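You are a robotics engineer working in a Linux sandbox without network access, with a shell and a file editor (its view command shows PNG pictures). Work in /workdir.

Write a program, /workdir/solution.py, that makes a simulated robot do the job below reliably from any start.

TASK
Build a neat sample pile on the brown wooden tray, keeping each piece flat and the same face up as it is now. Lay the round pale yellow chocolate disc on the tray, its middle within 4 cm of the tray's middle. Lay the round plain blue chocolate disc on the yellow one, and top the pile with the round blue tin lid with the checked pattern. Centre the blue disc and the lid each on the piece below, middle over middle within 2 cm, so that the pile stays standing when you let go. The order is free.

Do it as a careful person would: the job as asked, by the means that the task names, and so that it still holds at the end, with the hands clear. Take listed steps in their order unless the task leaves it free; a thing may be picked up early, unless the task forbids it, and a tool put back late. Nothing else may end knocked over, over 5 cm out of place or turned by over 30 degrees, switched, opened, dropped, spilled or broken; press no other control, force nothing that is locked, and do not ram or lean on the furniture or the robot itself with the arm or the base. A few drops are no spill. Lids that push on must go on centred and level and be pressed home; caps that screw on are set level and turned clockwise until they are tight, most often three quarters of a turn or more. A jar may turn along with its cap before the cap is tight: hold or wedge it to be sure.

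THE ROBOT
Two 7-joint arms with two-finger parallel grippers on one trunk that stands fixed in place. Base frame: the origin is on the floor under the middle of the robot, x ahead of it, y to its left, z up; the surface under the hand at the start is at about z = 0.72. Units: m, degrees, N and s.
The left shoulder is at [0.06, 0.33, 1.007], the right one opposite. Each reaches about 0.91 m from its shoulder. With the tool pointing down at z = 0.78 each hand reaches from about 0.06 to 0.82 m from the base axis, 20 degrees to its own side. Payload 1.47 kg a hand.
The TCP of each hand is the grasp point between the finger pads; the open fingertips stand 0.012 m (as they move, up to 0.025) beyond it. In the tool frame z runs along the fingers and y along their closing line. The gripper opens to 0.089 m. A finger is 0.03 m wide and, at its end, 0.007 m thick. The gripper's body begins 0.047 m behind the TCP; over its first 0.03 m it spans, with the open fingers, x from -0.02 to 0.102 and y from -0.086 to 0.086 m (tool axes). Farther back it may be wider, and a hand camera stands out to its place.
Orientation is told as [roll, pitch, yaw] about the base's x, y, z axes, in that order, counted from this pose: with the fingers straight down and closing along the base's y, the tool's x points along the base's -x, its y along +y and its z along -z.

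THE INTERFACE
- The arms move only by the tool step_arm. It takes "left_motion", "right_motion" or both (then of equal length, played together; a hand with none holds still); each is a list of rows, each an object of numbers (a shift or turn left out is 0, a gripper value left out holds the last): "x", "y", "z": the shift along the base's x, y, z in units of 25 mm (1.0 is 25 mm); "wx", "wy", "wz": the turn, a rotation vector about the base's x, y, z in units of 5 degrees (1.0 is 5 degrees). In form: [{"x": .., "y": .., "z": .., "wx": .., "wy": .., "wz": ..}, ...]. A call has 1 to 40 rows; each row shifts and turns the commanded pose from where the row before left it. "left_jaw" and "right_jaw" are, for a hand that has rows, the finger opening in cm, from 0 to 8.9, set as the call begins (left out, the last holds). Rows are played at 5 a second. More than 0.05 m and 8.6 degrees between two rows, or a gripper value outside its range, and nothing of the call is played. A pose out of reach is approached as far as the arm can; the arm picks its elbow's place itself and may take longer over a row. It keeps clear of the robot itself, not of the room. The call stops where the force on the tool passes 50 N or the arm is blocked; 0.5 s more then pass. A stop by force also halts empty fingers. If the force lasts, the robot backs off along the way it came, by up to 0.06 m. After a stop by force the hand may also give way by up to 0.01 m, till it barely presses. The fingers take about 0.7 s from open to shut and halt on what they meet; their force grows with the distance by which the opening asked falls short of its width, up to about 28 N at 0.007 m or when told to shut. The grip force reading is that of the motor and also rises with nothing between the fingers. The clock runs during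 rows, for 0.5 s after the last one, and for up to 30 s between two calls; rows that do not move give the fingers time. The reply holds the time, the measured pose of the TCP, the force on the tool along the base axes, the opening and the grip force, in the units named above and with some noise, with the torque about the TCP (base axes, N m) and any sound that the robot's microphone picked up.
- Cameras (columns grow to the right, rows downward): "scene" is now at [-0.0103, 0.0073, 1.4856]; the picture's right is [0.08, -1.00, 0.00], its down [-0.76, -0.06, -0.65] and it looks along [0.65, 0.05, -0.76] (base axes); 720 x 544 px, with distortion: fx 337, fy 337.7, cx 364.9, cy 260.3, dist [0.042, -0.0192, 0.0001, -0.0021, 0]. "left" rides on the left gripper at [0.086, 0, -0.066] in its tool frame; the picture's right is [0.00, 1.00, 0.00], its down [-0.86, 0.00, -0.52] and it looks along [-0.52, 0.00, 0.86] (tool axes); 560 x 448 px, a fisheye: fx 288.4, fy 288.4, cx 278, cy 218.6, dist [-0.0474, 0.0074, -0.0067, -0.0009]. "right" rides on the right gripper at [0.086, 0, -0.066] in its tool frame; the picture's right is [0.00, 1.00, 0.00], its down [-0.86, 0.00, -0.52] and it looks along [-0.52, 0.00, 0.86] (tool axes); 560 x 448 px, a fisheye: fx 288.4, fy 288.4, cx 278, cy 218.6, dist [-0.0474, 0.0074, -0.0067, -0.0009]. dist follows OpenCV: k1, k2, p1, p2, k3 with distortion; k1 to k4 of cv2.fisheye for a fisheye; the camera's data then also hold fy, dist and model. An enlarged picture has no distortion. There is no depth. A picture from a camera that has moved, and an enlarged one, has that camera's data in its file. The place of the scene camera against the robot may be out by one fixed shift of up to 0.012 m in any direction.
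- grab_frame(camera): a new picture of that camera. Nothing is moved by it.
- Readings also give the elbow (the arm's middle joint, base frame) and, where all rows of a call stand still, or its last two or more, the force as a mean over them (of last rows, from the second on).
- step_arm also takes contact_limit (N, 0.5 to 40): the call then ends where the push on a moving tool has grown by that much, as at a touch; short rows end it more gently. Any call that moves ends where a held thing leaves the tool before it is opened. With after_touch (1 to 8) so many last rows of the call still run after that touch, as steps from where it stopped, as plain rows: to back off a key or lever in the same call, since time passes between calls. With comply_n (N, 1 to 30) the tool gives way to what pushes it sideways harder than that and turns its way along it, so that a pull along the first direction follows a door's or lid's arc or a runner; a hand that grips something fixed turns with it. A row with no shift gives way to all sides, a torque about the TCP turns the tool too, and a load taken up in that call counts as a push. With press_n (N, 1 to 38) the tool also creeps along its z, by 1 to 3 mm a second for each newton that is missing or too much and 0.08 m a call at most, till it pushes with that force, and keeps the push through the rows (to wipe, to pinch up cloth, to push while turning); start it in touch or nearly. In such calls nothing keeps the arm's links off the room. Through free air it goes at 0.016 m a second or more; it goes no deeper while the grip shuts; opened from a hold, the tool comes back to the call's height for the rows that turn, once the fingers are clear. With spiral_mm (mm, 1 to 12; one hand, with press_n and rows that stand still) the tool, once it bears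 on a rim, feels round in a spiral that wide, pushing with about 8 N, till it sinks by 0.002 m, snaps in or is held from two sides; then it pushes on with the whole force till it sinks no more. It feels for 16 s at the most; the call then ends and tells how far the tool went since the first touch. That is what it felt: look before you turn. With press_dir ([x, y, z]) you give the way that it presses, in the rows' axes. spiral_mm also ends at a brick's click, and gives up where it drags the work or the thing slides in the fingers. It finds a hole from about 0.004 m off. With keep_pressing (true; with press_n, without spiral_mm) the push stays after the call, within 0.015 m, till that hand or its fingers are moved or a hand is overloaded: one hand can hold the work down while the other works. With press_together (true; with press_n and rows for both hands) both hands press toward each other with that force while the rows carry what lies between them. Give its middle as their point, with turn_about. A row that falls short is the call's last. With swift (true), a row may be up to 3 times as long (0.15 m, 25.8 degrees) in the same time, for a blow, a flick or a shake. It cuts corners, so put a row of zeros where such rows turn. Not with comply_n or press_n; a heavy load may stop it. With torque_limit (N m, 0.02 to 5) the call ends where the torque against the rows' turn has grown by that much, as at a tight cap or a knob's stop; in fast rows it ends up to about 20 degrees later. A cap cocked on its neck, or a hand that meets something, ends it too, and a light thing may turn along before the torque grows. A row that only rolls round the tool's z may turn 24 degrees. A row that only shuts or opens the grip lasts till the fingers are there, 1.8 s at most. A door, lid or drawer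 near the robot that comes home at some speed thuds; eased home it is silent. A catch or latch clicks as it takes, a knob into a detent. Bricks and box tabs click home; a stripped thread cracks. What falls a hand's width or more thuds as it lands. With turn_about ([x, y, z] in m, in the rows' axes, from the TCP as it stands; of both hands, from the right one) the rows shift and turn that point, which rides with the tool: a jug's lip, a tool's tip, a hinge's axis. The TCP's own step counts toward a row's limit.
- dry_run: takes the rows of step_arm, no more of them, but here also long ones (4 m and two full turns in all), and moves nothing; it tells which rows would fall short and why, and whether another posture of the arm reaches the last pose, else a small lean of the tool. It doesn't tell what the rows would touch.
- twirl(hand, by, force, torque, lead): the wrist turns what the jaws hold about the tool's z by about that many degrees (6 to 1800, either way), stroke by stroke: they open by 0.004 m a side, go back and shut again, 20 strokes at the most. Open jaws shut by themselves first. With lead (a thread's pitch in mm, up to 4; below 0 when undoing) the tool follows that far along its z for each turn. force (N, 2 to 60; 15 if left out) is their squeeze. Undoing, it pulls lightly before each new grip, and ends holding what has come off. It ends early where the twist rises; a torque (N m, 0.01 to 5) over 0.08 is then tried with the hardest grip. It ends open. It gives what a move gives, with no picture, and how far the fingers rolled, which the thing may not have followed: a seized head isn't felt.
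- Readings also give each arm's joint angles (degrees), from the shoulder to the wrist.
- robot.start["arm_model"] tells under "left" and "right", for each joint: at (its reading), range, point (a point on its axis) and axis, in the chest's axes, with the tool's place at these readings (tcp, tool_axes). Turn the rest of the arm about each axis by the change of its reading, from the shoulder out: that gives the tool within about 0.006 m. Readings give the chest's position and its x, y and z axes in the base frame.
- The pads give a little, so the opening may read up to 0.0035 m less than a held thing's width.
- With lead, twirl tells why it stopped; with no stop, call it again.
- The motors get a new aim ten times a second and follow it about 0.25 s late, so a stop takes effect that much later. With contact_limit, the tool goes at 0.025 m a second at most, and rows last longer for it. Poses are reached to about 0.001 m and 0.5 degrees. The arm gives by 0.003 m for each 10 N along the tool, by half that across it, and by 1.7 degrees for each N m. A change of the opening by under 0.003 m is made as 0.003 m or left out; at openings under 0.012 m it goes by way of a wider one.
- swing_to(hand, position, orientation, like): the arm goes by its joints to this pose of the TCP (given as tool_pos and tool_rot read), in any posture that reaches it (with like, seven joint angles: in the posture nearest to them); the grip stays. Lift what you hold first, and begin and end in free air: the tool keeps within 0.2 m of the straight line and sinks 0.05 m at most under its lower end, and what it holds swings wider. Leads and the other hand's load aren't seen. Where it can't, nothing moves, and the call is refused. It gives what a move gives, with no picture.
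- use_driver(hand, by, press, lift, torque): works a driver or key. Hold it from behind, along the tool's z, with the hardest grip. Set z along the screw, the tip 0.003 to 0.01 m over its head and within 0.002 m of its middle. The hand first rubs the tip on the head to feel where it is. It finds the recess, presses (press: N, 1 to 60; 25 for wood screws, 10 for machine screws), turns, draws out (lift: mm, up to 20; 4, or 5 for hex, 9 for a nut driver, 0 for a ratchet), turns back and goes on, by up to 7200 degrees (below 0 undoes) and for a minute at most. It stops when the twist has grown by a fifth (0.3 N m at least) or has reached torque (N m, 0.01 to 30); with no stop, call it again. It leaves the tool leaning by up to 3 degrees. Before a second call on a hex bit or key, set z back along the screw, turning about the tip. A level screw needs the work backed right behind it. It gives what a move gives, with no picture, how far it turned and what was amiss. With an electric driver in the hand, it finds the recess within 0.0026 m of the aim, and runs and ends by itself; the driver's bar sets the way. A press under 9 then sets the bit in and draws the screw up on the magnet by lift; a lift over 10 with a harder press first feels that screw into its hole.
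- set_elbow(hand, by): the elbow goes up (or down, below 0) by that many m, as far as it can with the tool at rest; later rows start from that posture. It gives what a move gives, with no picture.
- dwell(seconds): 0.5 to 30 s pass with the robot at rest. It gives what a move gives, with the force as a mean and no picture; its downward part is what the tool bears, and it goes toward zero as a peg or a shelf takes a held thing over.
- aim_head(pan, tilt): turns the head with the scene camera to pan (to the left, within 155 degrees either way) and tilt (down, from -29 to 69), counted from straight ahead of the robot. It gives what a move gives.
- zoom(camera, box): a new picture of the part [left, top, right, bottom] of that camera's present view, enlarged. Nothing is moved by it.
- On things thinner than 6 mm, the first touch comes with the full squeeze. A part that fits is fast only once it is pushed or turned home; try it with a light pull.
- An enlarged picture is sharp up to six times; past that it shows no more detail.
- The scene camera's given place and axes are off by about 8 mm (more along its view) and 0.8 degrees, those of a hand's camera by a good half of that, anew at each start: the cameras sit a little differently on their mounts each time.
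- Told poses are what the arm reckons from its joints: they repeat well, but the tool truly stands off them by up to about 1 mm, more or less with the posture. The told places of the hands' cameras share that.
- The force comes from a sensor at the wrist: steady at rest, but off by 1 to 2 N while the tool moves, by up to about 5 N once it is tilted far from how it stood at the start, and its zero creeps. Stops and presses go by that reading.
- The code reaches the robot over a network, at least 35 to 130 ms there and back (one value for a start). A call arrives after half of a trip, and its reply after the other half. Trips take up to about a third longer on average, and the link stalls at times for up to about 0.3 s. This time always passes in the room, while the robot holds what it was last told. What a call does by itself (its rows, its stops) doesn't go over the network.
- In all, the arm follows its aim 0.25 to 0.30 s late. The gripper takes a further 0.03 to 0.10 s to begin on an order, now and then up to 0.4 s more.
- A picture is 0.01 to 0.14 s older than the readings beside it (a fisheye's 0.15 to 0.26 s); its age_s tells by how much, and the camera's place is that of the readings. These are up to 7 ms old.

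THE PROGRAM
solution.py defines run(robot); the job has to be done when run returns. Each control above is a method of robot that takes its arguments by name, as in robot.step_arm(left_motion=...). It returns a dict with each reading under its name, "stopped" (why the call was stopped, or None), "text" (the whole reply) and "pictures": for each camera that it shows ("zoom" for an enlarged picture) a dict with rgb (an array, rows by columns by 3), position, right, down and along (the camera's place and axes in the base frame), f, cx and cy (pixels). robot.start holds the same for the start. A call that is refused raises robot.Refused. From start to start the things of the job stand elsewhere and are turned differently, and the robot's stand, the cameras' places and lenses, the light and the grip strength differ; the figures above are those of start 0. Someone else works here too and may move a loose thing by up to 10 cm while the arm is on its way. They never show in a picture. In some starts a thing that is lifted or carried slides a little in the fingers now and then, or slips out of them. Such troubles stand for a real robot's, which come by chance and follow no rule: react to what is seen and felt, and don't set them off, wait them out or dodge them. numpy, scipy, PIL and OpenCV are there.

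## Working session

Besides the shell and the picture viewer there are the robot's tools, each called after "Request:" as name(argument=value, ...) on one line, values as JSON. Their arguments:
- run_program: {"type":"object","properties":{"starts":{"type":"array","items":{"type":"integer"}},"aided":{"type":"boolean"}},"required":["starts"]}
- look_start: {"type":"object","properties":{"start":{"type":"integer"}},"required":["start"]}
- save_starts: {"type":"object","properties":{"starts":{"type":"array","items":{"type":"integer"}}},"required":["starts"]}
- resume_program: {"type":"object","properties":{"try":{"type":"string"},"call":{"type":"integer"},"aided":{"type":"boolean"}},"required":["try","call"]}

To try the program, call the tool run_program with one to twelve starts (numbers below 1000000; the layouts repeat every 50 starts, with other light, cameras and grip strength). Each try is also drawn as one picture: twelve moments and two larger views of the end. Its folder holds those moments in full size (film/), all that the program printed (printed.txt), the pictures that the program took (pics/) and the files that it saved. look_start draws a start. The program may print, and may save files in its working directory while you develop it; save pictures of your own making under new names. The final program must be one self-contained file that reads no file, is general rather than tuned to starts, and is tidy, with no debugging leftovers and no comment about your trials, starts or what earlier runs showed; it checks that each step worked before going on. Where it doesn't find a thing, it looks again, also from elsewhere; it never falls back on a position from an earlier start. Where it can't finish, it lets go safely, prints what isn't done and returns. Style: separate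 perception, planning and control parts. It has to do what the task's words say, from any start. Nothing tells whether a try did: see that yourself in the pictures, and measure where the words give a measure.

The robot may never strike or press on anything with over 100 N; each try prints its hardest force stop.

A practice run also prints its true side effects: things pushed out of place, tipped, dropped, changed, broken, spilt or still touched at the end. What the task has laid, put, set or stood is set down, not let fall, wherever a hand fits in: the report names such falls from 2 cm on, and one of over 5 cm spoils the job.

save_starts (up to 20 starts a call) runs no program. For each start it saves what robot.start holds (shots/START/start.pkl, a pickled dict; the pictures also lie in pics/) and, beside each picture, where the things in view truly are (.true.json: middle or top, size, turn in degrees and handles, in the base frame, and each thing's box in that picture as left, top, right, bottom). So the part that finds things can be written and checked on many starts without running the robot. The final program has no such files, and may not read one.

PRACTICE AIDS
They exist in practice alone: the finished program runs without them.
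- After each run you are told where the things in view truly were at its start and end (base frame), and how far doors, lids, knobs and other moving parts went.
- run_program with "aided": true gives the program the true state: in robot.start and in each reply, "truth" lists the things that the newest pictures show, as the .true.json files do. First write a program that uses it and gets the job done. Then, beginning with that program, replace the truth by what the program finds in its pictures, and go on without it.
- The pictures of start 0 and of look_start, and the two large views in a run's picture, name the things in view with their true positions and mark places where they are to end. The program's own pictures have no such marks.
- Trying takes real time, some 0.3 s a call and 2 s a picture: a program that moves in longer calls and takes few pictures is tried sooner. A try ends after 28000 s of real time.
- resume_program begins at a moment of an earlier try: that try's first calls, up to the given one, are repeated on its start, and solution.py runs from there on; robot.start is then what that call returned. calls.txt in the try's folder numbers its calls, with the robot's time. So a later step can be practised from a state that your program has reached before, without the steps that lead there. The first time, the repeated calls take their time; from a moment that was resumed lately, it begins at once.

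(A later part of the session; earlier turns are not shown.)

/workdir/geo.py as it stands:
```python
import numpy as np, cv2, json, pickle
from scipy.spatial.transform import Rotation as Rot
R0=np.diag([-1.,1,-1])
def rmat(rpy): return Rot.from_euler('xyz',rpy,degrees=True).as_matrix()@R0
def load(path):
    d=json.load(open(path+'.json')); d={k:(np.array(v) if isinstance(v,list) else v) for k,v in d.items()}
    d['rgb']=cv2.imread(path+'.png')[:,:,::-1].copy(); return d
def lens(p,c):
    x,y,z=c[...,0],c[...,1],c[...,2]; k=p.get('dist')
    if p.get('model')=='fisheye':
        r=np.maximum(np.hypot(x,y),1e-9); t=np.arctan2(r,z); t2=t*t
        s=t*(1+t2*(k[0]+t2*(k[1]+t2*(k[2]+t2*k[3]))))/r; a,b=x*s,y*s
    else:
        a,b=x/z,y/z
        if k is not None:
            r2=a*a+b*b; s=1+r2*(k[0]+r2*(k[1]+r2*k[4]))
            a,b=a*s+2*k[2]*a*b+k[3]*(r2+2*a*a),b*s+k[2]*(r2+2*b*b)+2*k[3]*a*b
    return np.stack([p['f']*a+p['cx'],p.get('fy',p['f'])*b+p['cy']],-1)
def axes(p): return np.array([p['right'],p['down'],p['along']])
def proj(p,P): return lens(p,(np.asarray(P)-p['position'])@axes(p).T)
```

```bash
cd /workdir && cat src/d_ctrl.py src/z_dev.py build.sh show.sh
```

```text
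# =============================================================================
# Control
# =============================================================================

FAST, CARRYING, GENTLE, FEELING = 0.04, 0.018, 0.005, 0.001   # shift in one row
TOOL_AT_ZERO = np.diag([-1.0, 1.0, -1.0])
ROW_KEYS = ("x", "y", "z", "wx", "wy", "wz")
REST = dict.fromkeys(ROW_KEYS, 0.0)


class Hand:
    """One arm with its gripper and camera."""

    def __init__(self, robot, side):
        self.robot, self.side = robot, side
        self.readings = robot.start
        self.mount_error = None
        self.parked = False
        self.load = None   # the piece between the fingers

    @property
    def pose(self):
        turn = Rotation.from_euler("xyz", self.readings[f"{self.side}_tool_rot"], degrees=True)
        return Pose(np.array(self.readings[f"{self.side}_tool_pos"], float), turn.as_matrix() @ TOOL_AT_ZERO)

    @property
    def opening(self):
        return self.readings[f"{self.side}_opening"]

    @property
    def tip_z(self):
        return self.pose.point(lowest_corner(self.opening))[2]

    def play(self, rows, **options):
        """Play rows; gives the reason of a stop, or None."""
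        self.parked = False
        for first in range(0, len(rows), 40):
            self.readings = self.robot.step_arm(**{f"{self.side}_motion": rows[first:first + 40]}, **options)
            if self.readings["stopped"]:
                return self.readings["stopped"]
        return None

    def rows_through(self, poses, pace, ease=True):
        """Rows from the present pose through these, starting and ending slowly."""
        steps, last = [], self.pose
        for pose in poses:
            turn = Rotation.from_matrix(pose.axes @ last.axes.T).as_rotvec(degrees=True)
            step = np.r_[(pose.position - last.position) / 0.025, turn / 5]
            count = int(np.ceil(max(norm(pose.position - last.position) / pace, norm(turn) / min(7, 250 * pace + 1), 1)))
            steps += [step / count] * count
            last = pose
        if ease:
            steps = [0.4 * steps[0], 0.6 * steps[0]] + steps[1:]
            steps = steps[:-1] + [0.6 * steps[-1], 0.3 * steps[-1], 0.1 * steps[-1], np.zeros(6)]
        return [dict(zip(ROW_KEYS, map(float, step))) for step in steps]

    def move(self, poses, pace, within=0.01):
        """Go through poses in free air, and check the arrival and the load."""
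        stopped = self.play(self.rows_through(poses, pace))
        self.check_load()
        if stopped:
            raise Setback(f"the {self.side} hand was stopped: {stopped}")
        if norm(self.pose.position - poses[-1].position) > within:
            raise Setback(f"the {self.side} hand fell short of its aim")

    def shift(self, by, pace, within=0.01):
        self.move([self.pose.shifted(by)], pace, within)

    def feel_down(self, pose):
        """Sink towards a pose; True if something was touched on the way."""
        return bool(self.play(self.rows_through([pose], FEELING, ease=False), contact_limit=2.5))

    def set_jaw(self, opening):
        self.play([REST] * 4, **{f"{self.side}_jaw": round(100 * opening, 1)})

    def holds(self, piece):
        return piece.width - 0.0065 < self.opening < piece.width + 0.002

    def grip(self, piece):
        self.set_jaw(piece.width - 0.011)
        self.load = piece if self.holds(piece) else None
        return self.load is not None

    def release(self):
        self.load = None
        self.set_jaw(OPEN)

    def check_load(self):
        if self.load is not None and self.readings["stopped"]:
            self.play([REST] * 3)
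        if self.load is not None and not self.holds(self.load):
            piece, self.load = self.load, None
            raise Setback(f"the {piece.name} slipped out of the {self.side} hand")

    def travel(self, pose):
        """Take the empty hand to a pose: directly if that is near, else up and over."""
        if norm(pose.position[:2] - self.pose.position[:2]) < 0.16 and self.pose.position[2] < RING_Z - 0.05:
            return self.move([pose], FAST / 2, within=0.05)
        start, end = (bearing(self.side, p.position)[0] for p in (self.pose, pose))
        arc = [ring_pose(self.side, heading) for heading in np.linspace(start, end, 2 + int(abs(end - start) / 14))]
        rise = self.pose.shifted(max(0.0, TABLE_Z + 0.14 - self.tip_z) * UP)
        above = pose.shifted(max(0.0, TABLE_Z + 0.16 - pose.position[2]) * UP)
        self.move([rise] + arc + [above, pose], FAST, within=0.05)

    def park(self):
        if not self.parked:
            self.travel(ring_pose(self.side, OUTWARD[self.side] * PARK_HEADING))
            self.parked = True

    def make_ready(self):
        """From the starting pose: rise, turn the camera to the far side, and park."""
        self.shift(max(0.0, RING_Z + 0.03 - self.pose.position[2]) * UP, FAST, within=0.03)
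        pose = ring_pose(self.side, OUTWARD[self.side] * PARK_HEADING)
        angles = Rotation.from_matrix(pose.axes @ TOOL_AT_ZERO).as_euler("xyz", degrees=True)
        self.readings = self.robot.swing_to(hand=self.side, position=pose.position.tolist(), orientation=angles.tolist(),
                                            like=[-PARK_HEADING, -15.0, 0.0, 125.0, 0.0, 60.0, 0.0])
        self.parked = True

    def look(self):
        """A view from the hand's camera; an open hand also serves to calibrate it, once."""
        picture = self.robot.grab_frame(camera=self.side)["pictures"][self.side]
        if self.mount_error is None and self.load is None and self.opening > OPEN - 0.0005:
            self.mount_error = find_mount_error(picture, self.pose)
        view = View(picture) if self.mount_error is None else View(picture, self.mount_error)
        view.hide_hand(self.pose, self.opening)
        return view


class Job:
    """Looks, plans one move, makes it, checks it, and so on until the pile stands."""

    def __init__(self, robot):
        self.robot = robot
        self.hands = {side: Hand(robot, side) for side in SHOULDERS}
        self.world = World()

    def hand(self, side):
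        """One hand to work with; the other is taken out of its way."""
        for other in self.hands.values():
            if other.side != side:
                other.park()
        return self.hands[side]

    # ---- Looking ------------------------------------------------------------

    def overviews(self):
        """Views of the whole table: from the head at several angles, then from the hands."""
        for pan, tilt in ((0, 52), (-22, 55), (22, 55)):
            self.robot.aim_head(pan=pan, tilt=tilt)
            yield View(self.robot.grab_frame(camera="scene")["pictures"]["scene"])
        for side in self.hands:
            hand = self.hand(side)
            for heading in (0, -35):
                pose = ring_pose(side, OUTWARD[side] * heading)
                hand.travel(Pose(pose.position, attitude(OUTWARD[side] * heading, 40)))
                yield hand.look()

    def survey(self):
        """Find everything anew.  A piece that lay under another and doesn't show is taken to lie there still."""
        for hand in self.hands.values():
            hand.park()
        world, tray, seen, floorplan = self.world, None, {}, None
        for view in self.overviews():
            floorplan = floorplan or Floorplan(view, WORK_CENTRE, WORK_HALF)
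            tray = tray or find_tray(view, WORK_CENTRE, WORK_HALF)
            for piece in PILE:
                place = seen.get(piece) or find_piece(view, piece, WORK_CENTRE, WORK_HALF, (0,))
                if place is not None:
                    seen[piece] = place
            on_tray = [p for p in seen if tray and tray_overhang(tray, seen[p].xy) < 0.03]
            covered = [p for p in world.places if p not in seen and on_tray and world.places[p].level > 0]
            if tray and len(seen) + len(covered) == len(PILE):
                break
        else:
            missing = ["tray"] * (tray is None) + [p.name for p in PILE if p not in seen and p not in covered]
            raise Setback("not found: " + ", ".join(missing))

        floorplan.forget(lambda xy: tray_overhang(tray, xy) < 0.025)
        for place in seen.values():
            floorplan.forget(lambda xy: np.linalg.norm(xy - place.xy, axis=-1) < 0.065)
        world.floorplan = floorplan
        world.places = {p: seen.get(p) or world.places[p] for p in PILE}
        self.inspect_tray(tray.xy)

    def inspect_tray(self, near):
        """Measure the tray, and the pieces that show on it, with a hand's camera."""
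        world = self.world
        side = min(SHOULDERS, key=lambda s: bearing(s, near)[1])
        hand, heading = self.hand(side), bearing(side, near)[0]
        for lean, distance in ((30, 0.27), (40, 0.33), (20, 0.24)):
            hand.travel(look_pose(at_height(near, TRAY_FLOOR), heading, lean, distance))
            view = hand.look()
            tray = find_tray(view, near, 0.13)
            if tray is not None and tray.doubt < 0.012:
                break
        else:
            raise Setback("the tray does not show from close by")
        before, world.tray = world.tray, tray
        for piece in PILE:
            place = find_piece(view, piece, tray.xy, 0.16)
            if place is not None:
                world.places[piece] = place
            elif before is not None and world.places[piece].level > 0:
                world.places[piece] = carried_along(world.places[piece], before, tray)

    def locate(self, hand, piece, lean):
        """Find a piece from close above, and follow it there if it has moved."""
        place = self.world.places[piece]
        heading = bearing(hand.side, place.xy)[0]
        for distance in (0.19, 0.28):
            hand.travel(look_pose(at_height(place.xy, place.z + THICKNESS), heading, lean, distance))
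            view = hand.look()
            found = find_piece(view, piece, place.xy, 0.16)
            if found is not None:
                self.world.places[piece] = found
                return view
        raise Setback(f"the {piece.name} is not where it was seen")

    # ---- Taking a piece -----------------------------------------------------

    def finger_room(self, view, piece, place):
        """Room round a piece: a function that gives the distance from points to other things."""
        floorplan = Floorplan(view, place.xy, 0.12)
        floorplan.forget(lambda xy: np.linalg.norm(xy - place.xy, axis=-1) < piece.width / 2 + 0.008)
        floorplan.forget(lambda xy: tray_overhang(self.world.tray, xy) < (-0.010 if place.level < 2 else 0.01))
        if place.level == 1:
            floorplan.taken |= np.abs(tray_overhang(self.world.tray, floorplan.spots) + 0.005) < 0.005
        for other in self.world.others(piece):
            if other.level >= place.level:
                floorplan.taken |= np.linalg.norm(floorplan.spots - other.xy, axis=-1) < YELLOW.width / 2
        return floorplan.clearance

    def take(self, hand, piece, lean, view):
        """Grip a piece and lift it.  Gives the heading and where its underside's middle is in the tool."""
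        shunned = []
        for _ in range(4):
            place = self.world.places[piece]
            heading = plan_heading(hand.side, piece, place, lean, self.finger_room(view, piece, place), shunned)
            hand.travel(look_pose(at_height(place.xy, place.z + THICKNESS), heading, lean, 0.155))
            view = hand.look()
            found = find_piece(view, piece, place.xy, 0.14)
            if found is None:
                raise Setback(f"the {piece.name} went out of sight")
            self.world.places[piece] = found
            if norm(found.xy - place.xy) > 0.012:
                continue
            if self.straddle(hand, piece, heading, lean) and hand.grip(piece):
                place = self.world.places[piece]
                held = hand.pose.in_tool(at_height(place.xy, hand.tip_z - TIP_GAP)) * [1, 0, 1]
                hand.shift((max(CARRY_Z, place.z + 0.012) - place.z) * UP, GENTLE)
                return heading, held
            shunned.append(heading)
            hand.release()
            hand.shift(0.03 * UP, CARRYING)
        raise Setback(f"the {piece.name} could not be gripped")

    def straddle(self, hand, piece, heading, lean):
        """Bring the fingers down on both sides of a piece, ready to shut.  False if they land on something."""
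        place = self.world.places[piece]
        opening = min(OPEN, piece.width + 0.010)
        grip = grip_pose(piece, place, heading, lean)
        rise = grip.point(lowest_corner(opening))[2] - place.z   # of the open tips, in the grip pose
        floor = grip.shifted(-rise * UP - run_up(piece, lean) * direction(heading))
        hand.move([floor.shifted(0.03 * UP), floor.shifted(0.015 * UP)], 2 * GENTLE)
        if opening < OPEN:
            hand.set_jaw(opening)
        touched = hand.feel_down(floor.shifted(-0.004 * UP))
        surface = hand.tip_z if touched else place.z + 0.001
        if surface > place.z + 0.005:
            return False
        lift = (surface - place.z) * UP
        hand.move([floor.shifted(lift + rise * UP), grip.shifted(lift)], 0.003)

        for _ in range(3):
            found = find_piece(hand.look(), piece, place.xy, 0.04, (place.level,), least_shown=0.3)
            if found is None:
                return False
            self.world.places[piece] = place = found
            off = grip_pose(piece, place, heading, lean).shifted(lift).position - hand.pose.position
            ahead, aside = off @ direction(heading), off @ direction(heading + 90)
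            if abs(aside) > 0.007:
                return False
            if abs(ahead) < 0.0015 + 0.004 * (lean == 0) and abs(off[2]) < 0.0008:
                return True
            hand.shift(ahead * direction(heading) + off[2] * UP, 0.002)
        return abs(ahead) < 0.004

    # ---- Setting it down ----------------------------------------------------

    def carry(self, hand, held, lean, heading, xy, end_heading, z):
        """Carry the piece, level, to a point."""
        start = hand.pose.point(held)
        route = plan_route(self.world, hand.side, start[:2], xy)
        turns = np.linspace(heading - bearing(hand.side, start)[0], end_heading - bearing(hand.side, xy)[0], len(route))
        heights = np.linspace(start[2], z, len(route))
        poses = []
        for point, turn, height in list(zip(route, turns, heights))[1:]:
            axes = attitude(bearing(hand.side, point)[0] + turn, lean)
            poses.append(Pose(at_height(point, height) - axes @ held, axes))
        hand.move(poses, CARRYING)

    def measure_held(self, hand, view, piece, held):
        """Where the piece now sits in the fingers; its picture is then left out of the view."""
        middle = hand.pose.point(held)
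        rim = find_rim(view, piece, middle[:2], 0.02, [middle[2] + THICKNESS], 0.003, least_shown=0.3)
        if rim is not None:
            held = hand.pose.in_tool(rim - THICKNESS * UP) * [1, 0, 1]
        outline = hand.pose.point(held) + (piece.width / 2 + 0.001) * RAYS
        view.hide(np.r_[outline, outline + THICKNESS * UP])
        return held

    def sight_goal(self, view, piece):
        """Update the tray or the piece below from a view.  False if it doesn't show."""
        world = self.world
        if piece is YELLOW:
            tray = find_tray(view, world.tray.xy, 0.12, known=world.tray)
            if tray is not None and norm(tray.xy - world.tray.xy) > 0.008:
                world.tray = tray
            return tray is not None
        below = PILE[PILE.index(piece) - 1]
        place = find_piece(view, below, world.places[below].xy, 0.14, least_shown=0.4)
        if place is None:
            return False
        moved = norm(place.xy - world.places[below].xy) > 0.012 or place.level != world.places[below].level
        world.places[below] = place
        if moved:
            raise Setback(f"the {below.name} has moved")
        return True

    def deliver(self, hand, piece, move, heading, held):
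        """Carry a held piece to its goal, with a last look from just short of it, and set it down."""
        side, lean, goal = hand.side, move.lean, move.goal
        z = max(CARRY_Z, goal.z + 0.014)
        for short in (0.085, 0.065, 0.11, 0.085) if move.onto_pile else ():
            towards = bearing(side, goal.xy)[0]
            self.carry(hand, held, lean, heading, goal.xy - short * direction(towards)[:2], towards, z)
            heading, view = towards, hand.look()
            held = self.measure_held(hand, view, piece, held)
            if self.sight_goal(view, piece):
                before, goal = goal, self.world.goal(piece)
                if not np.isfinite(strain(side, piece, goal, lean)):
                    raise Setback(f"the pile is out of the {side} hand's reach")
                if norm(goal.xy - before.xy) < 0.012:
                    break
        else:
            if move.onto_pile:
                raise Setback(f"the goal of the {piece.name} does not show")
        self.carry(hand, held, lean, heading, goal.xy, bearing(side, goal.xy)[0], z)
        held = self.measure_held(hand, hand.look(), piece, held)
        self.set_down(hand, piece, held, goal)

    def set_down(self, hand, piece, held, goal):
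        """Lower the piece until it rests, let go, and lift the hand off."""
        resting = hand.pose.shifted(at_height(goal.xy, goal.z) - hand.pose.point(held))
        hand.move([resting.shifted(0.008 * UP)], GENTLE)
        if not hand.feel_down(resting.shifted(-0.007 * UP)):
            hand.shift(0.02 * UP, GENTLE)
            raise Setback(f"the {piece.name} found nothing to rest on")
        hand.release()
        self.world.places[piece] = Place(goal.xy, goal.level)
        hand.move([hand.pose.shifted(0.012 * UP)], 0.003)
        hand.shift(0.02 * UP, CARRYING)

    def put_away(self, hand):
        """After a setback: set down what a hand still holds on bare table, and lift the hand clear."""
        piece = hand.load
        if piece is not None:
            axes = hand.pose.axes
            heading, lean = np.degrees([np.arctan2(axes[1, 0], axes[0, 0]), np.arcsin(axes[2, 0])])
            upright = grip_pose(piece, Place(np.zeros(2)), heading, lean)
            held = upright.in_tool([0, 0, TABLE_Z])
            here = hand.pose.point(held)
            hand.shift(max(0.0, CARRY_Z - here[2]) * UP, GENTLE)
            spots = [(norm(spot.xy - here[:2]) + 5 * lack + strain(hand.side, piece, spot, lean), spot)
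                     for spot, lack in self.world.bare_spots(piece)]
            cost, spot = min(spots, key=lambda s: s[0], default=(np.inf, None))
            if np.isfinite(cost):
                self.carry(hand, held, lean, heading, spot.xy, bearing(hand.side, spot.xy)[0], max(CARRY_Z, here[2]))
                self.set_down(hand, piece, held, spot)

    def let_go(self, hand):
        """Open a hand without letting anything fall, and lift it clear."""
        if hand.load is not None:
            hand.feel_down(hand.pose.shifted((TABLE_Z - 0.005 - hand.tip_z) * UP))
        if hand.load is not None or hand.opening < OPEN - 0.001:
            hand.release()
        if hand.tip_z < TABLE_Z + 0.06:
            hand.play(hand.rows_through([hand.pose.shifted(0.05 * UP)], GENTLE))

    # ---- The job ------------------------------------------------------------

    def next_move(self):
        piece = self.world.undone()[0]
        blocker = self.world.in_the_way(piece)
        return (blocker, plan_aside(self.world, blocker)) if blocker else (piece, plan_move(self.world, piece))

    def make_move(self):
        piece, move = self.next_move()
        hand = self.hand(move.side)
        view = self.locate(hand, piece, move.lean)
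        if not self.world.undone():
            return
        still, move = self.next_move()
        if still is not piece or move.side != hand.side:
            return
        heading, held = self.take(hand, piece, move.lean, view)
        self.deliver(hand, piece, move, heading, held)
        self.locate(hand, piece, move.lean)
        if move.onto_pile:
            self.inspect_tray(self.world.tray.xy)

    def recover(self):
        for hand in self.hands.values():
            try:
                self.put_away(hand)
            except Setback as setback:
                print("setback:", setback)
            self.let_go(hand)

    def run(self):
        for hand in self.hands.values():
            hand.make_ready()
        surveyed, setbacks = False, 0
        for _ in range(30):
            try:
                if not surveyed:
                    self.survey()
                    surveyed = True
                if not self.world.undone():
                    break
                self.make_move()
            except (Setback, self.robot.Refused) as setback:
                print("setback:", setback)
                self.recover()
                surveyed, setbacks = False, setbacks + 1
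                if setbacks == 10:
                    break
        for hand in self.hands.values():
            hand.park()
        undone = self.world.undone() if surveyed else PILE
        print("not done: " + ", ".join(p.name for p in undone) if undone else "the pile stands on the tray")


def carried_along(place, before, after):
    """Where a place on the tray has gone with the tray."""
    if norm(after.xy - before.xy) < 0.008:
        return place
    turn = np.radians((after.yaw - before.yaw + 90) % 180 - 90)
    spin = np.array([[np.cos(turn), -np.sin(turn)], [np.sin(turn), np.cos(turn)]])
    return Place(after.xy + spin @ (place.xy - before.xy), place.level)


def run(robot):
    Job(robot).run()


# ---- development wrapper ----
import pickle, time, traceback
_run = run
class _Spy:
    def __init__(s, r): s.r=r; s.start=r.start; s.Refused=r.Refused; s.n=0; s.last=r.start; s.tr=None; s.log=[]
    def __getattr__(s, name):
        f=getattr(s.r,name)
        def g(**k):
            s.n+=1; L=f(**k)
            if 't' in L: s.last=L
            if name in('step_arm','swing_to'):
                h=k.get('hand') or ('left' if 'left_motion' in k else 'right')
                st=' '.join(x.name for x in traceback.extract_stack()[-5:-1] if x.name not in('play','move','shift','run','_run'))
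                print(f"{s.n} t{L['t']} {h[0]} [{st}] {L[h+'_tool_pos']} {L[h+'_tool_rot']} F{L[h+'_contact_force']} op {L[h+'_opening']} {L[h+'_finger_force']} j{[int(v) for v in L[h+'_joint angles']]}", (L['stopped'] or '')[:110], *[l[:160] for l in L['text'].split('\n') if not l.startswith(('t:','left_','right_','chest','head','stopped')) and 'joints allow' not in l and l.strip()])
            if name=='grab_frame':
                s.tr=L.get('truth')
                tr=[(t['name'][:3],t.get('centre',t.get('top')),t.get('tilt')) for t in s.tr or [] if t['name'][:3] in('cho','tin') or t['name'][:3]=='wal' and 'top' in t]
                print(s.n,'PIC',k['camera'],*tr)
                s.log.append((s.n,k['camera'],{a:b for a,b in s.last.items() if a not in('pictures','text','arm_model','truth')},s.tr))
            return L
        return g
def _wrap(name,fmt):
    f=globals()[name]
    def g(*a,**k):
        r=f(*a,**k); print('   ',name,fmt(a,r)); return r
    globals()[name]=g
np.set_printoptions(suppress=True,precision=4,linewidth=200)
_wrap('find_rim',lambda a,r:(a[1].name,r))
_wrap('find_tray',lambda a,r:r)
_wrap('find_mount_error',lambda a,r:r)
_wrap('plan_move',lambda a,r:(a[1].name,r))
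_wrap('plan_aside',lambda a,r:(a[1].name,r))
_wrap('plan_heading',lambda a,r:(round(r-bearing(a[0],a[2].xy)[0])))
def run(robot):
    spy=_Spy(robot)
    try: _run(spy)
    finally: pickle.dump(spy.log,open('log.pkl','wb'))
#!/bin/bash
cd /workdir; cat src/a_head.py src/b_perc.py src/c_plan.py src/d_ctrl.py > solution.py
[ "$1" = dev ] && cat src/z_dev.py >> solution.py
python3 -c "import ast;ast.parse(open('solution.py').read())" && wc -l solution.py
#!/bin/bash
# compact log: show.sh RUN [from] [to]
sed -e 's/stopped in row \([0-9]*\) (.* hand): the force on the tool changed.*/TOUCH/' -e "s/np.float64//g; s/array//g; s/'//g; s/, / /g; s/ None)/)/g; s/(wal [^)]*) *//" -e 's/F\[[^]]*\] //' runs/$1*/printed.txt | awk -v a=${2:-0} -v b=${3:-9999} '{if($1+0>0)n=$1+0; if(n>=a&&n<=b)print}' | cut -c1-${4:-170}
```

```bash
cd /workdir && ls runs; ./show.sh 004 0 9999 200
```

```text
003_start0
004_start0
1 t2.0 l [make_ready] [0.4473 0.1187 1.0799] [0.0 0.0 0.0] op 0.089 0.0 j[33 -7 -4 106 0 80 -150] 
2 t5.9 l [make_ready] [0.3178 0.6991 1.05] [0.1 9.8 -124.7] op 0.089 0.1 j[-52 -13 -2 120 0 63 0] 
3 t7.7 r [make_ready] [0.5002 -0.2338 1.0799] [0.0 0.0 0.0] op 0.089 0.1 j[99 -25 -70 103 -24 86 -147] 
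4 t11.6 r [make_ready] [0.3183 -0.6989 1.05] [-0.1 9.9 124.7] op 0.089 0.1 j[-53 -13 -1 120 0 63 0] 
6 PIC scene (cho [0.497 -0.09 0.725] 0) (cho [0.442 0.15 0.725] 0) (tin [0.377 -0.158 0.725] 0)
    find_tray Tray(xy=([ 0.89  -0.144]) yaw=(97.0) doubt=(0.004472135954999584))
    find_rim (yellow disc ([ 0.5092 -0.0728  0.7302]))
    find_rim (blue disc ([0.4542 0.1699 0.7298]))
    find_rim (tin lid ([ 0.3859 -0.1436  0.7303]))
7 t20.6 r [inspect_tray travel] [0.8395 -0.1559 0.899] [0.1 30.2 -166.9] op 0.089 0.1 j[0 54 21 60 -24 38 11] 
8 PIC right (cho [0.497 -0.09 0.725] 0) (cho [0.442 0.15 0.725] 0) (tin [0.377 -0.158 0.725] 0)
    find_mount_error [-0.0019  0.0012  0.0035 -0.0014 -0.0023 -0.0023]
    find_tray Tray(xy=([ 0.868 -0.164]) yaw=(97.0) doubt=(0.0028284271247461927))
    find_rim (yellow disc)
    find_rim (blue disc)
    find_rim (tin lid)
    plan_move (yellow disc Move(side=right lean=30 goal=Place(xy=([ 0.8526 -0.1672]) level=1) onto_pile=True))
9 t28.5 r [locate travel] [0.4688 -0.0973 0.8197] [0.0 29.8 -150.3] op 0.089 0.0 j[34 9 -16 145 -61 -8 52] 
10 PIC right (cho [0.497 -0.09 0.725] 0) (cho [0.442 0.15 0.725] 0) (tin [0.377 -0.158 0.725] 0)
    find_rim (yellow disc ([ 0.4966 -0.0894  0.7322]))
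    plan_move (yellow disc Move(side=right lean=30 goal=Place(xy=([ 0.8526 -0.1672]) level=1) onto_pile=True))
    plan_heading 0
11 t32.2 r [take travel] [0.4553 -0.112 0.7846] [0.2 30.1 -151.1] op 0.089 0.1 j[67 20 -49 150 -50 -23 48] 
12 PIC right (cho [0.497 -0.09 0.725] 0) (cho [0.442 0.15 0.725] 0) (tin [0.377 -0.158 0.725] 0)
    find_rim (yellow disc ([ 0.4968 -0.0898  0.7316]))
13 t35.6 r [take straddle] [0.4983 -0.089 0.7555] [0.2 30.1 -151.1] op 0.089 0.0 j[56 30 -38 138 -52 -24 53] 
14 t37.3 r [take straddle set_jaw] [0.4984 -0.089 0.7556] [-0.1 29.7 -151.3] op 0.0829 0.0 j[54 30 -37 138 -53 -23 54] 
15 t41.4 r [take straddle feel_down] [0.4986 -0.0886 0.7403] [0.1 30.1 -151.1] op 0.0829 0.5 j[58 35 -40 137 -50 -28 53] TOUCH
16 t43.5 r [take straddle] [0.4986 -0.0894 0.7443] [0.2 30.2 -151.1] op 0.0829 0.0 j[57 34 -40 138 -50 -27 53] 
17 PIC right (cho [0.497 -0.09 0.725] 0) (cho [0.442 0.15 0.725] 0) (tin [0.377 -0.158 0.725] 0)
    find_rim (yellow disc ([ 0.4971 -0.0896  0.7308]))
18 t45.4 r [take grip set_jaw] [0.4985 -0.0894 0.7445] [0.3 30.2 -151.1] op 0.0707 22.9 j[58 34 -40 138 -50 -27 53] 
19 t48.2 r [take] [0.4985 -0.0896 0.777] [0.2 30.2 -151.1] op 0.0707 23.3 j[53 25 -36 138 -58 -20 56] 
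20 t53.9 r [deliver carry] [0.7699 -0.1838 0.7766] [-0.1 30.2 -168.5] op 0.0707 22.6 j[-8 52 21 87 -46 16 31] 
21 PIC right (cho [0.769 -0.184 0.757] 0) (cho [0.442 0.15 0.725] 0) (tin [0.377 -0.158 0.725] 0)
    find_rim (yellow disc ([ 0.7691 -0.1835  0.7626]))
    find_tray Tray(xy=([ 0.866 -0.164]) yaw=(97.0) doubt=(0.0020000000000000018))
22 t56.9 r [deliver carry] [0.8534 -0.1666 0.7762] [-0.3 29.7 -168.4] op 0.0707 22.6 j[-2 71 26 52 -38 32 16] 
23 PIC right (cho [0.852 -0.167 0.757] 1) (cho [0.442 0.15 0.725] 0) (tin [0.377 -0.158 0.725] 0)
    find_rim (yellow disc ([ 0.8527 -0.1669  0.7624]))
24 t59.4 r [deliver set_down] [0.8532 -0.1669 0.7602] [-0.3 29.7 -168.4] op 0.0707 22.4 j[-1 73 26 51 -38 31 16] 
25 t62.3 r [deliver set_down feel_down] [0.8538 -0.1669 0.7539] [-0.2 29.8 -168.4] op 0.0707 22.8 j[-1 73 25 51 -38 31 16] TOUCH
26 t64.0 r [set_down release set_jaw] [0.8538 -0.1669 0.754] [-0.2 29.8 -168.4] op 0.089 0.0 j[-1 73 25 51 -38 31 16] 
27 t66.4 r [deliver set_down] [0.8534 -0.1667 0.7653] [-0.2 29.7 -168.4] op 0.089 0.0 j[-1 72 26 52 -37 31 16] 
28 t68.3 r [set_down] [0.8535 -0.1669 0.7859] [-0.2 29.7 -168.4] op 0.089 0.1 j[-2 69 26 53 -37 33 16] 
29 t70.6 r [locate travel] [0.8059 -0.1768 0.8288] [-0.2 29.9 -168.4] op 0.089 0.0 j[-7 53 26 77 -38 26 22] 
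30 PIC right (cho [0.852 -0.168 0.734] 0) (cho [0.442 0.15 0.725] 0) (tin [0.377 -0.158 0.725] 0)
    find_rim (yellow disc ([ 0.8524 -0.1674  0.7412]))
31 t73.2 r [inspect_tray travel] [0.8176 -0.1738 0.8984] [0.5 30.3 -168.1] op 0.089 0.0 j[-7 50 29 71 -35 35 18] 
32 PIC right (cho [0.852 -0.168 0.734] 0) (cho [0.442 0.15 0.725] 0) (tin [0.377 -0.158 0.725] 0)
    find_tray Tray(xy=([ 0.866 -0.164]) yaw=(97.0) doubt=(0.0028284271247461927))
    find_rim (yellow disc ([ 0.8525 -0.1673  0.7427]))
    find_rim (blue disc)
    find_rim (tin lid)
    plan_move (blue disc Move(side=right lean=30 goal=Place(xy=([ 0.8525 -0.1673]) level=2) onto_pile=True))
33 t82.0 r [locate travel] [0.4246 0.1311 0.8194] [-0.5 29.7 -128.7] op 0.089 0.1 j[-91 -28 147 120 65 10 -50] 
34 PIC right (cho [0.852 -0.168 0.734] 0) (cho [0.442 0.15 0.725] 0) (tin [0.377 -0.158 0.725] 0)
    find_rim (blue disc ([0.4422 0.1499 0.7271]))
    plan_move (blue disc Move(side=right lean=30 goal=Place(xy=([ 0.8525 -0.1673]) level=2) onto_pile=True))
    plan_heading 0
35 t85.9 r [take travel] [0.4128 0.1133 0.7849] [0.0 29.9 -128.5] op 0.089 0.0 j[-89 -32 147 121 86 9 -68] 
36 PIC right (cho [0.852 -0.168 0.734] 0) (cho [0.442 0.15 0.725] 0) (tin [0.377 -0.158 0.725] 0)
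    find_rim (blue disc ([0.4424 0.1499 0.7271]))
37 t89.2 r [take straddle] [0.4438 0.1513 0.7546] [0.4 30.2 -128.2] op 0.089 0.1 j[-93 -43 147 109 86 12 -65] 
38 t90.9 r [take straddle set_jaw] [0.4438 0.1513 0.7546] [0.4 30.2 -128.2] op 0.0829 0.1 j[-92 -43 147 109 86 12 -65] 
39 t95.0 r [take straddle feel_down] [0.4437 0.1513 0.7402] [0.0 29.9 -128.4] op 0.0829 0.0 j[-93 -45 148 108 89 13 -68] TOUCH
40 t97.0 r [take straddle] [0.4437 0.151 0.7444] [0.0 29.9 -128.5] op 0.0829 0.1 j[-93 -45 148 108 88 13 -67] 
41 PIC right (cho [0.852 -0.168 0.734] 0) (cho [0.442 0.15 0.725] 0) (tin [0.377 -0.158 0.725] 0)
    find_rim (blue disc ([0.442  0.1501 0.7284]))
42 t98.9 r [take grip set_jaw] [0.4436 0.1511 0.7449] [0.0 29.9 -128.9] op 0.071 23.2 j[-93 -45 148 108 88 13 -66] 
43 t101.8 r [take] [0.4432 0.1509 0.7763] [-0.1 29.9 -129.0] op 0.071 22.9 j[-89 -41 143 111 81 15 -60] 
44 t108.9 r [deliver carry] [0.7711 -0.1852 0.7764] [0.3 30.3 -168.1] op 0.071 22.3 j[-132 -62 132 84 76 31 -44] 
45 PIC right (cho [0.852 -0.168 0.734] 0) (cho [0.769 -0.185 0.757] 0) (tin [0.377 -0.158 0.725] 0)
    find_rim (blue disc ([ 0.7697 -0.1857  0.7589]))
    find_rim (yellow disc ([ 0.8513 -0.1672  0.7405]))
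46 t112.0 r [deliver carry] [0.853 -0.1667 0.7804] [-0.2 30.2 -168.4] op 0.071 23.3 j[-145 -78 128 51 68 41 -25] 
47 PIC right (cho [0.852 -0.168 0.734] 0) (cho [0.851 -0.167 0.761] 0) (tin [0.377 -0.158 0.725] 0)
    find_rim (blue disc ([ 0.8513 -0.1676  0.7634]))
48 t114.2 r [deliver set_down] [0.8532 -0.1668 0.7743] [-0.2 30.2 -168.5] op 0.071 22.6 j[-145 -78 128 50 68 41 -25] 
49 t117.5 r [deliver set_down feel_down] [0.8534 -0.1671 0.7641] [-0.1 30.1 -168.4] op 0.071 22.9 j[-146 -80 128 50 69 40 -25] TOUCH
50 t119.1 r [set_down release set_jaw] [0.8534 -0.1671 0.7642] [-0.1 30.2 -168.4] op 0.089 0.2 j[-146 -80 128 50 69 40 -25] 
51 t121.6 r [deliver set_down] [0.8534 -0.1667 0.7756] [-0.1 30.1 -168.4] op 0.089 0.1 j[-145 -78 128 50 69 41 -25] 
52 t123.5 r [set_down] [0.8535 -0.1672 0.7957] [-0.1 30.1 -168.4] op 0.089 0.0 j[-145 -76 127 51 68 43 -25] 
53 t125.7 r [locate travel] [0.804 -0.1765 0.8396] [-0.3 29.8 -168.4] op 0.089 0.0 j[-133 -63 125 74 70 41 -34] 
54 PIC right (cho [0.852 -0.168 0.734] 0) (cho [0.851 -0.168 0.745] 0) (tin [0.377 -0.158 0.725] 0)
    find_rim (blue disc ([ 0.8524 -0.168   0.7484]))
55 t128.3 r [inspect_tray travel] [0.8158 -0.1746 0.8988] [0.3 29.8 -168.2] op 0.089 0.0 j[-134 -61 121 69 65 48 -29] 
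56 PIC right (cho [0.852 -0.168 0.734] 0) (cho [0.851 -0.168 0.745] 0) (tin [0.377 -0.158 0.725] 0)
    find_tray Tray(xy=([ 0.868 -0.164]) yaw=(97.0) doubt=(0.0020000000000000018))
    find_rim (yellow disc)
    find_rim (blue disc ([ 0.8526 -0.1682  0.7495]))
    find_rim (tin lid)
    plan_move (tin lid Move(side=right lean=0 goal=Place(xy=([ 0.41 -0.12]) level=0) onto_pile=False))
57 t136.3 r [locate travel] [0.3572 -0.1599 0.8464] [-0.2 0.2 -150.2] op 0.089 0.0 j[-45 -46 74 148 53 60 -40] 
58 PIC right (cho [0.852 -0.168 0.734] 0) (cho [0.851 -0.168 0.745] 0) (tin [0.377 -0.158 0.725] 0)
    find_rim (tin lid ([ 0.3768 -0.1576  0.7322]))
    plan_move (tin lid Move(side=right lean=0 goal=Place(xy=([ 0.41 -0.12]) level=0) onto_pile=False))
    plan_heading 0
59 t140.4 r [take travel] [0.3385 -0.1784 0.813] [-0.2 0.1 -151.4] op 0.089 0.1 j[-44 -46 78 154 58 55 -42] 
60 PIC right (cho [0.852 -0.168 0.734] 0) (cho [0.851 -0.168 0.745] 0) (tin [0.377 -0.158 0.725] 0)
    find_rim (tin lid ([ 0.3768 -0.158   0.7316]))
61 t143.8 r [take straddle] [0.3499 -0.1727 0.7476] [0.3 -0.2 -151.4] op 0.089 0.1 j[-61 -42 100 151 69 45 -48] 
62 t147.9 r [take straddle feel_down] [0.35 -0.1733 0.7323] [-0.1 0.0 -151.4] op 0.089 0.1 j[-65 -42 105 150 72 43 -50] TOUCH
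63 t151.8 r [take straddle] [0.3765 -0.158 0.7345] [-0.1 0.0 -151.4] op 0.089 0.1 j[-70 -44 107 145 70 45 -49] 
64 PIC right (cho [0.852 -0.168 0.734] 0) (cho [0.851 -0.168 0.745] 0) (tin [0.377 -0.158 0.725] 0)
    find_rim (tin lid ([ 0.3758 -0.1585  0.73  ]))
65 t153.7 r [take grip set_jaw] [0.3765 -0.158 0.7347] [-0.1 0.0 -151.4] op 0.0864 27.0 j[-70 -44 107 145 70 45 -49] 
66 t156.6 r [take] [0.3762 -0.158 0.7664] [-0.2 0.0 -151.4] op 0.0864 26.5 j[-64 -42 98 146 64 48 -45] 
67 t158.8 r [deliver carry] [0.411 -0.1195 0.7664] [0.4 0.0 -149.4] op 0.0864 26.6 j[-72 -45 104 136 62 50 -42] 
68 PIC right (cho [0.852 -0.168 0.734] 0) (cho [0.851 -0.168 0.745] 0) (tin [0.411 -0.119 0.757] 1)
    find_rim (tin lid ([ 0.4105 -0.1201  0.7611]))
69 t161.8 r [deliver set_down] [0.4109 -0.1194 0.7436] [0.4 0.0 -149.4] op 0.0864 26.9 j[-75 -47 109 136 66 48 -44] 
70 t164.6 r [deliver set_down feel_down] [0.4107 -0.1195 0.735] [0.4 0.0 -149.4] op 0.0864 27.1 j[-76 -47 111 135 67 47 -45] TOUCH
71 t166.1 r [set_down release set_jaw] [0.4107 -0.1195 0.7349] [0.4 0.0 -149.4] op 0.089 0.0 j[-76 -47 111 135 67 47 -45] 
72 t168.5 r [deliver set_down] [0.4108 -0.1192 0.7473] [0.4 0.0 -149.4] op 0.089 0.0 j[-74 -46 109 136 65 48 -44] 
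73 t170.4 r [set_down] [0.4111 -0.119 0.7666] [0.4 0.0 -149.4] op 0.089 0.1 j[-72 -45 105 136 62 50 -42] 
74 t172.8 r [locate travel] [0.3809 -0.1382 0.8471] [0.1 -0.1 -148.9] op 0.089 0.0 j[-51 -43 80 142 51 59 -38] 
75 PIC right (cho [0.852 -0.168 0.734] 0) (cho [0.851 -0.168 0.745] 0) (tin [0.411 -0.119 0.725] 0)
    find_rim (tin lid ([ 0.4107 -0.1193  0.7315]))
    plan_move (tin lid Move(side=right lean=30 goal=Place(xy=([ 0.8526 -0.1682]) level=3) onto_pile=True))
76 t177.8 r [locate travel] [0.3695 -0.1439 0.8192] [0.0 30.2 -149.0] op 0.089 0.1 j[-24 -18 73 159 109 8 -86] 
77 PIC right (cho [0.852 -0.168 0.734] 0) (cho [0.851 -0.168 0.745] 0) (tin [0.411 -0.119 0.725] 0)
    find_rim (tin lid ([ 0.4106 -0.1187  0.7317]))
    plan_move (tin lid Move(side=right lean=30 goal=Place(xy=([ 0.8526 -0.1682]) level=3) onto_pile=True))
    plan_heading 0
78 t181.5 r [take travel] [0.37 -0.1427 0.785] [-0.1 30.2 -149.0] op 0.089 0.0 j[-48 -23 96 156 125 14 -99] 
79 PIC right (cho [0.852 -0.168 0.734] 0) (cho [0.851 -0.168 0.745] 0) (tin [0.411 -0.119 0.725] 0)
    find_rim (tin lid ([ 0.4107 -0.1189  0.7315]))
80 t184.4 r [take straddle] [0.3882 -0.1333 0.7531] [-0.4 29.8 -149.1] op 0.089 0.0 j[-63 -34 110 152 128 24 -98] 
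81 t188.3 r [take straddle feel_down] [0.3881 -0.1328 0.7385] [0.3 29.9 -148.7] op 0.089 0.1 j[-65 -38 113 151 131 26 -98] TOUCH
82 t192.2 r [take straddle] [0.4136 -0.1164 0.7398] [-0.1 30.2 -149.0] op 0.089 0.0 j[-70 -41 115 146 128 27 -95] 
83 PIC right (cho [0.852 -0.168 0.734] 0) (cho [0.851 -0.168 0.745] 0) (tin [0.411 -0.119 0.725] 0)
    find_rim (tin lid ([ 0.4109 -0.119   0.7306]))
84 t194.2 r [take grip set_jaw] [0.4136 -0.1165 0.74] [-0.1 30.2 -149.0] op 0.0864 26.4 j[-70 -41 115 146 127 27 -95] 
85 t197.0 r [take] [0.4138 -0.1158 0.7727] [-0.1 30.2 -149.0] op 0.0864 26.2 j[-65 -32 110 148 120 21 -92] 
86 t203.0 r [deliver carry] [0.7724 -0.1845 0.783] [0.3 29.7 -168.0] op 0.0864 26.6 j[-126 -69 119 83 86 40 -44] 
87 PIC right (cho [0.852 -0.168 0.734] 0) (cho [0.851 -0.168 0.745] 0) (tin [0.769 -0.186 0.769] 1)
    find_rim (tin lid ([ 0.7701 -0.1859  0.7747]))
    find_rim (blue disc ([ 0.8522 -0.1678  0.7494]))
88 t206.2 r [deliver carry] [0.8542 -0.1674 0.7812] [-0.1 30.2 -168.7] op 0.0864 26.9 j[-143 -82 117 50 79 46 -26] 
89 PIC right (cho [0.852 -0.168 0.734] 0) (cho [0.851 -0.168 0.745] 0) (tin [0.851 -0.168 0.766] 0)
    find_rim (tin lid ([ 0.851  -0.1684  0.7724]))
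90 t208.3 r [deliver set_down] [0.856 -0.1671 0.7758] [-0.1 30.2 -168.7] op 0.0864 26.3 j[-144 -83 117 48 79 46 -26] 
91 t212.7 r [deliver set_down feel_down] [0.8557 -0.1671 0.7632] [-0.1 30.2 -168.7] op 0.0864 25.9 j[-144 -84 118 48 79 45 -26] TOUCH
92 t214.2 r [set_down release set_jaw] [0.8557 -0.1671 0.7633] [-0.2 30.2 -168.7] op 0.089 0.1 j[-144 -84 118 48 79 45 -26] 
93 t216.7 r [deliver set_down] [0.8558 -0.1675 0.7749] [-0.1 30.2 -168.7] op 0.089 0.1 j[-144 -83 117 48 79 46 -26] 
94 t218.5 r [set_down] [0.8556 -0.168 0.7954] [-0.1 30.2 -168.7] op 0.089 0.1 j[-143 -81 116 50 79 47 -26] 
95 t220.8 r [locate travel] [0.8057 -0.177 0.848] [-0.1 30.2 -168.7] op 0.089 0.1 j[-130 -69 114 73 80 48 -35] 
96 PIC right (cho [0.852 -0.168 0.734] 0) (cho [0.851 -0.168 0.745] 0) (tin [0.852 -0.168 0.748] 0)
    find_rim (tin lid ([ 0.8526 -0.1671  0.7562]))
97 t223.3 r [inspect_tray travel] [0.8179 -0.1738 0.8988] [-0.2 29.7 -168.2] op 0.089 0.0 j[-132 -67 111 67 75 54 -31] 
98 PIC right (cho [0.852 -0.168 0.734] 0) (cho [0.851 -0.168 0.745] 0) (tin [0.852 -0.168 0.748] 0)
    find_tray Tray(xy=([ 0.866 -0.164]) yaw=(97.0) doubt=(0.0028284271247461927))
    find_rim (yellow disc)
    find_rim (blue disc)
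    find_rim (tin lid ([ 0.8525 -0.1673  0.7563]))
99 t230.8 r [park travel] [0.3176 -0.6985 1.0503] [0.1 9.9 125.3] op 0.089 0.1 j[-127 -31 58 118 30 71 -24] 
the pile stands on the tray
```

```bash
cd /workdir && python3 -c "
import pickle
s=pickle.load(open('shots/0/start.pkl','rb'))
for k,v in s['arm_model'].items():
    print(k)
    if isinstance(v,dict):
        for a,b in v.items(): print('  ',a,b)
    else: print(v)
" | cut -c1-1500; cat stats.py | head -30; cat t_plan.py; nproc
```

```text
left
   at [34.1, -5.48, -5.25, 121.89, -0.58, 63.58, -150.85]
   range [[-175.0, 175.0], [-116.0, 118.0], [-175.0, 175.0], [-3.0, 181.0], [-175.0, 175.0], [-95.0, 178.0], [-175.0, 175.0]]
   point [[0.06, 0.33, 0.0], [0.06, 0.33, 0.0], [0.0368, 0.3457, 0.2917], [0.0826, 0.3205, 0.2967], [0.381, 0.1551, 0.2136], [0.381, 0.1551, 0.2136], [0.4474, 0.1182, 0.1166]]
   axis [[0.0, 0.0, -1.0], [0.5606, 0.8281, 0.0], [0.0791, -0.0536, -0.9954], [0.4828, 0.8757, -0.0087], [-0.7823, 0.4358, 0.4451], [0.4868, 0.8735, 0.0003], [0.0, -0.0003, 1.0]]
   slides [False, False, False, False, False, False, False]
   tcp [0.4474, 0.1182, -0.0332]
   tool_axes [[-1.0, -0.0003, 0.0], [-0.0003, 1.0, 0.0003], [0.0, 0.0003, -1.0]]
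right
   at [99.18, -27.76, -74.27, 114.65, -27.66, 75.29, -145.55]
   range [[-175.0, 175.0], [-116.0, 118.0], [-175.0, 175.0], [-3.0, 181.0], [-175.0, 175.0], [-95.0, 178.0], [-175.0, 175.0]]
   point [[0.06, -0.33, 0.0], [0.06, -0.33, 0.0], [0.0818, -0.4647, 0.2593], [0.1296, -0.4442, 0.2659], [0.4376, -0.2768, 0.2452], [0.4376, -0.2768, 0.2452], [0.5003, -0.234, 0.1482]]
   axis [[0.0, 0.0, 1.0], [-0.9872, -0.1595, 0.0], [0.0743, -0.4598, 0.8849], [-0.4034, 0.7977, 0.4483], [0.7979, 0.5465, -0.2543], [-0.5652, 0.8249, -0.0008], [0.0001, -0.0009, -1.0]]
   slides [False, False, False, False, False, False, False]
   tcp [0.5004, -0.2341, -0.0016]
   tool_axes [[-1.0, 0.0005, -0.0001], [0.0005, 1.0, -0.0009], [0.0001, -0.0009, -1.0]]
from geo import *
np.set_printoptions(suppress=True,linewidth=170,precision=2)
def things(st):
    th={}
    for c in('scene','left','right'):
        for t in json.load(open(f'/workdir/shots/{st}/pics/000_{c}.true.json'))['things']:
            th[(t['name'],tuple(t.get('centre',t.get('top'))[:2]))]=t
    ds=sorted([k[1] for k in th if k[0]=='chocolate disc'],key=lambda p:p[1])
    o={'yellow':ds[0],'blue':ds[1],'lid':[k[1] for k in th if k[0]=='tin lid'][0]}
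    for k,t in th.items():
        if k[0]=='walnut tray': o['tray']=k[1]; o['tray_yaw']=t['yaw']
    return o
def ortho(p,c,half,step,z):
    g=np.arange(-half,half+1e-9,step); X,Y=np.meshgrid(c[0]+g,c[1]+g,indexing='ij')
    uv=proj(p,np.stack([X,Y,np.full_like(X,z)],-1)).astype(np.float32)
    return cv2.remap(p['rgb'],uv[...,0],uv[...,1],cv2.INTER_LINEAR)
if __name__=='__main__':
    rows=[]
    for cam in('scene','left','right'):
        for name,half in(('yellow',.07),('blue',.07),('lid',.07),('tray',.18)):
            row=[]
            for st in range(30):
                d=pickle.load(open(f'/workdir/shots/{st}/start.pkl','rb')); p=d['pictures'][cam]; T=things(st)
                row.append(cv2.resize(ortho(p,T[name],half,half/30,0.73),(60,60)))
            rows.append(np.hstack(row))
    cv2.imwrite('/workdir/tmp/a.png',np.vstack(rows)[:,:,::-1])
import pickle,time,numpy as np
exec(''.join(open(f'src/{n}.py').read() for n in('a_head','b_perc','c_plan')))
from stats import things
for st in range(30):
    T=things(st); w=World(); w.tray=Tray(np.array(T['tray']),T['tray_yaw']+90); w.places={YELLOW:Place(np.array(T['yellow'])),BLUE:Place(np.array(T['blue'])),LID:Place(np.array(T['lid']))}
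    d=pickle.load(open(f'shots/{st}/start.pkl','rb')); w.floorplan=Floorplan(View(d['pictures']['scene']),WORK_CENTRE,WORK_HALF)
    w.floorplan.forget(lambda xy:(np.abs(xy[...,1]-T['lid'][1]-0.1)<0.3)&(xy[...,0]>T['lid'][0]-0.07))
    out=[];t0=time.time()
    while w.undone() and len(out)<8:
        p=w.undone()[0]
        try: m=plan_move(w,p)
        except Setback as e: out.append(str(e)); break
        out.append(f"{p.name[0]}:{m.side[0]}{m.lean}{'' if m.onto_pile else str(m.goal.xy.round(2))}"); w.places[p]=m.goal
    print(st,'r=%.3f'%min(bearing(s,w.tray.xy)[1] for s in SHOULDERS),out,'%.1fs'%(time.time()-t0))
2
```

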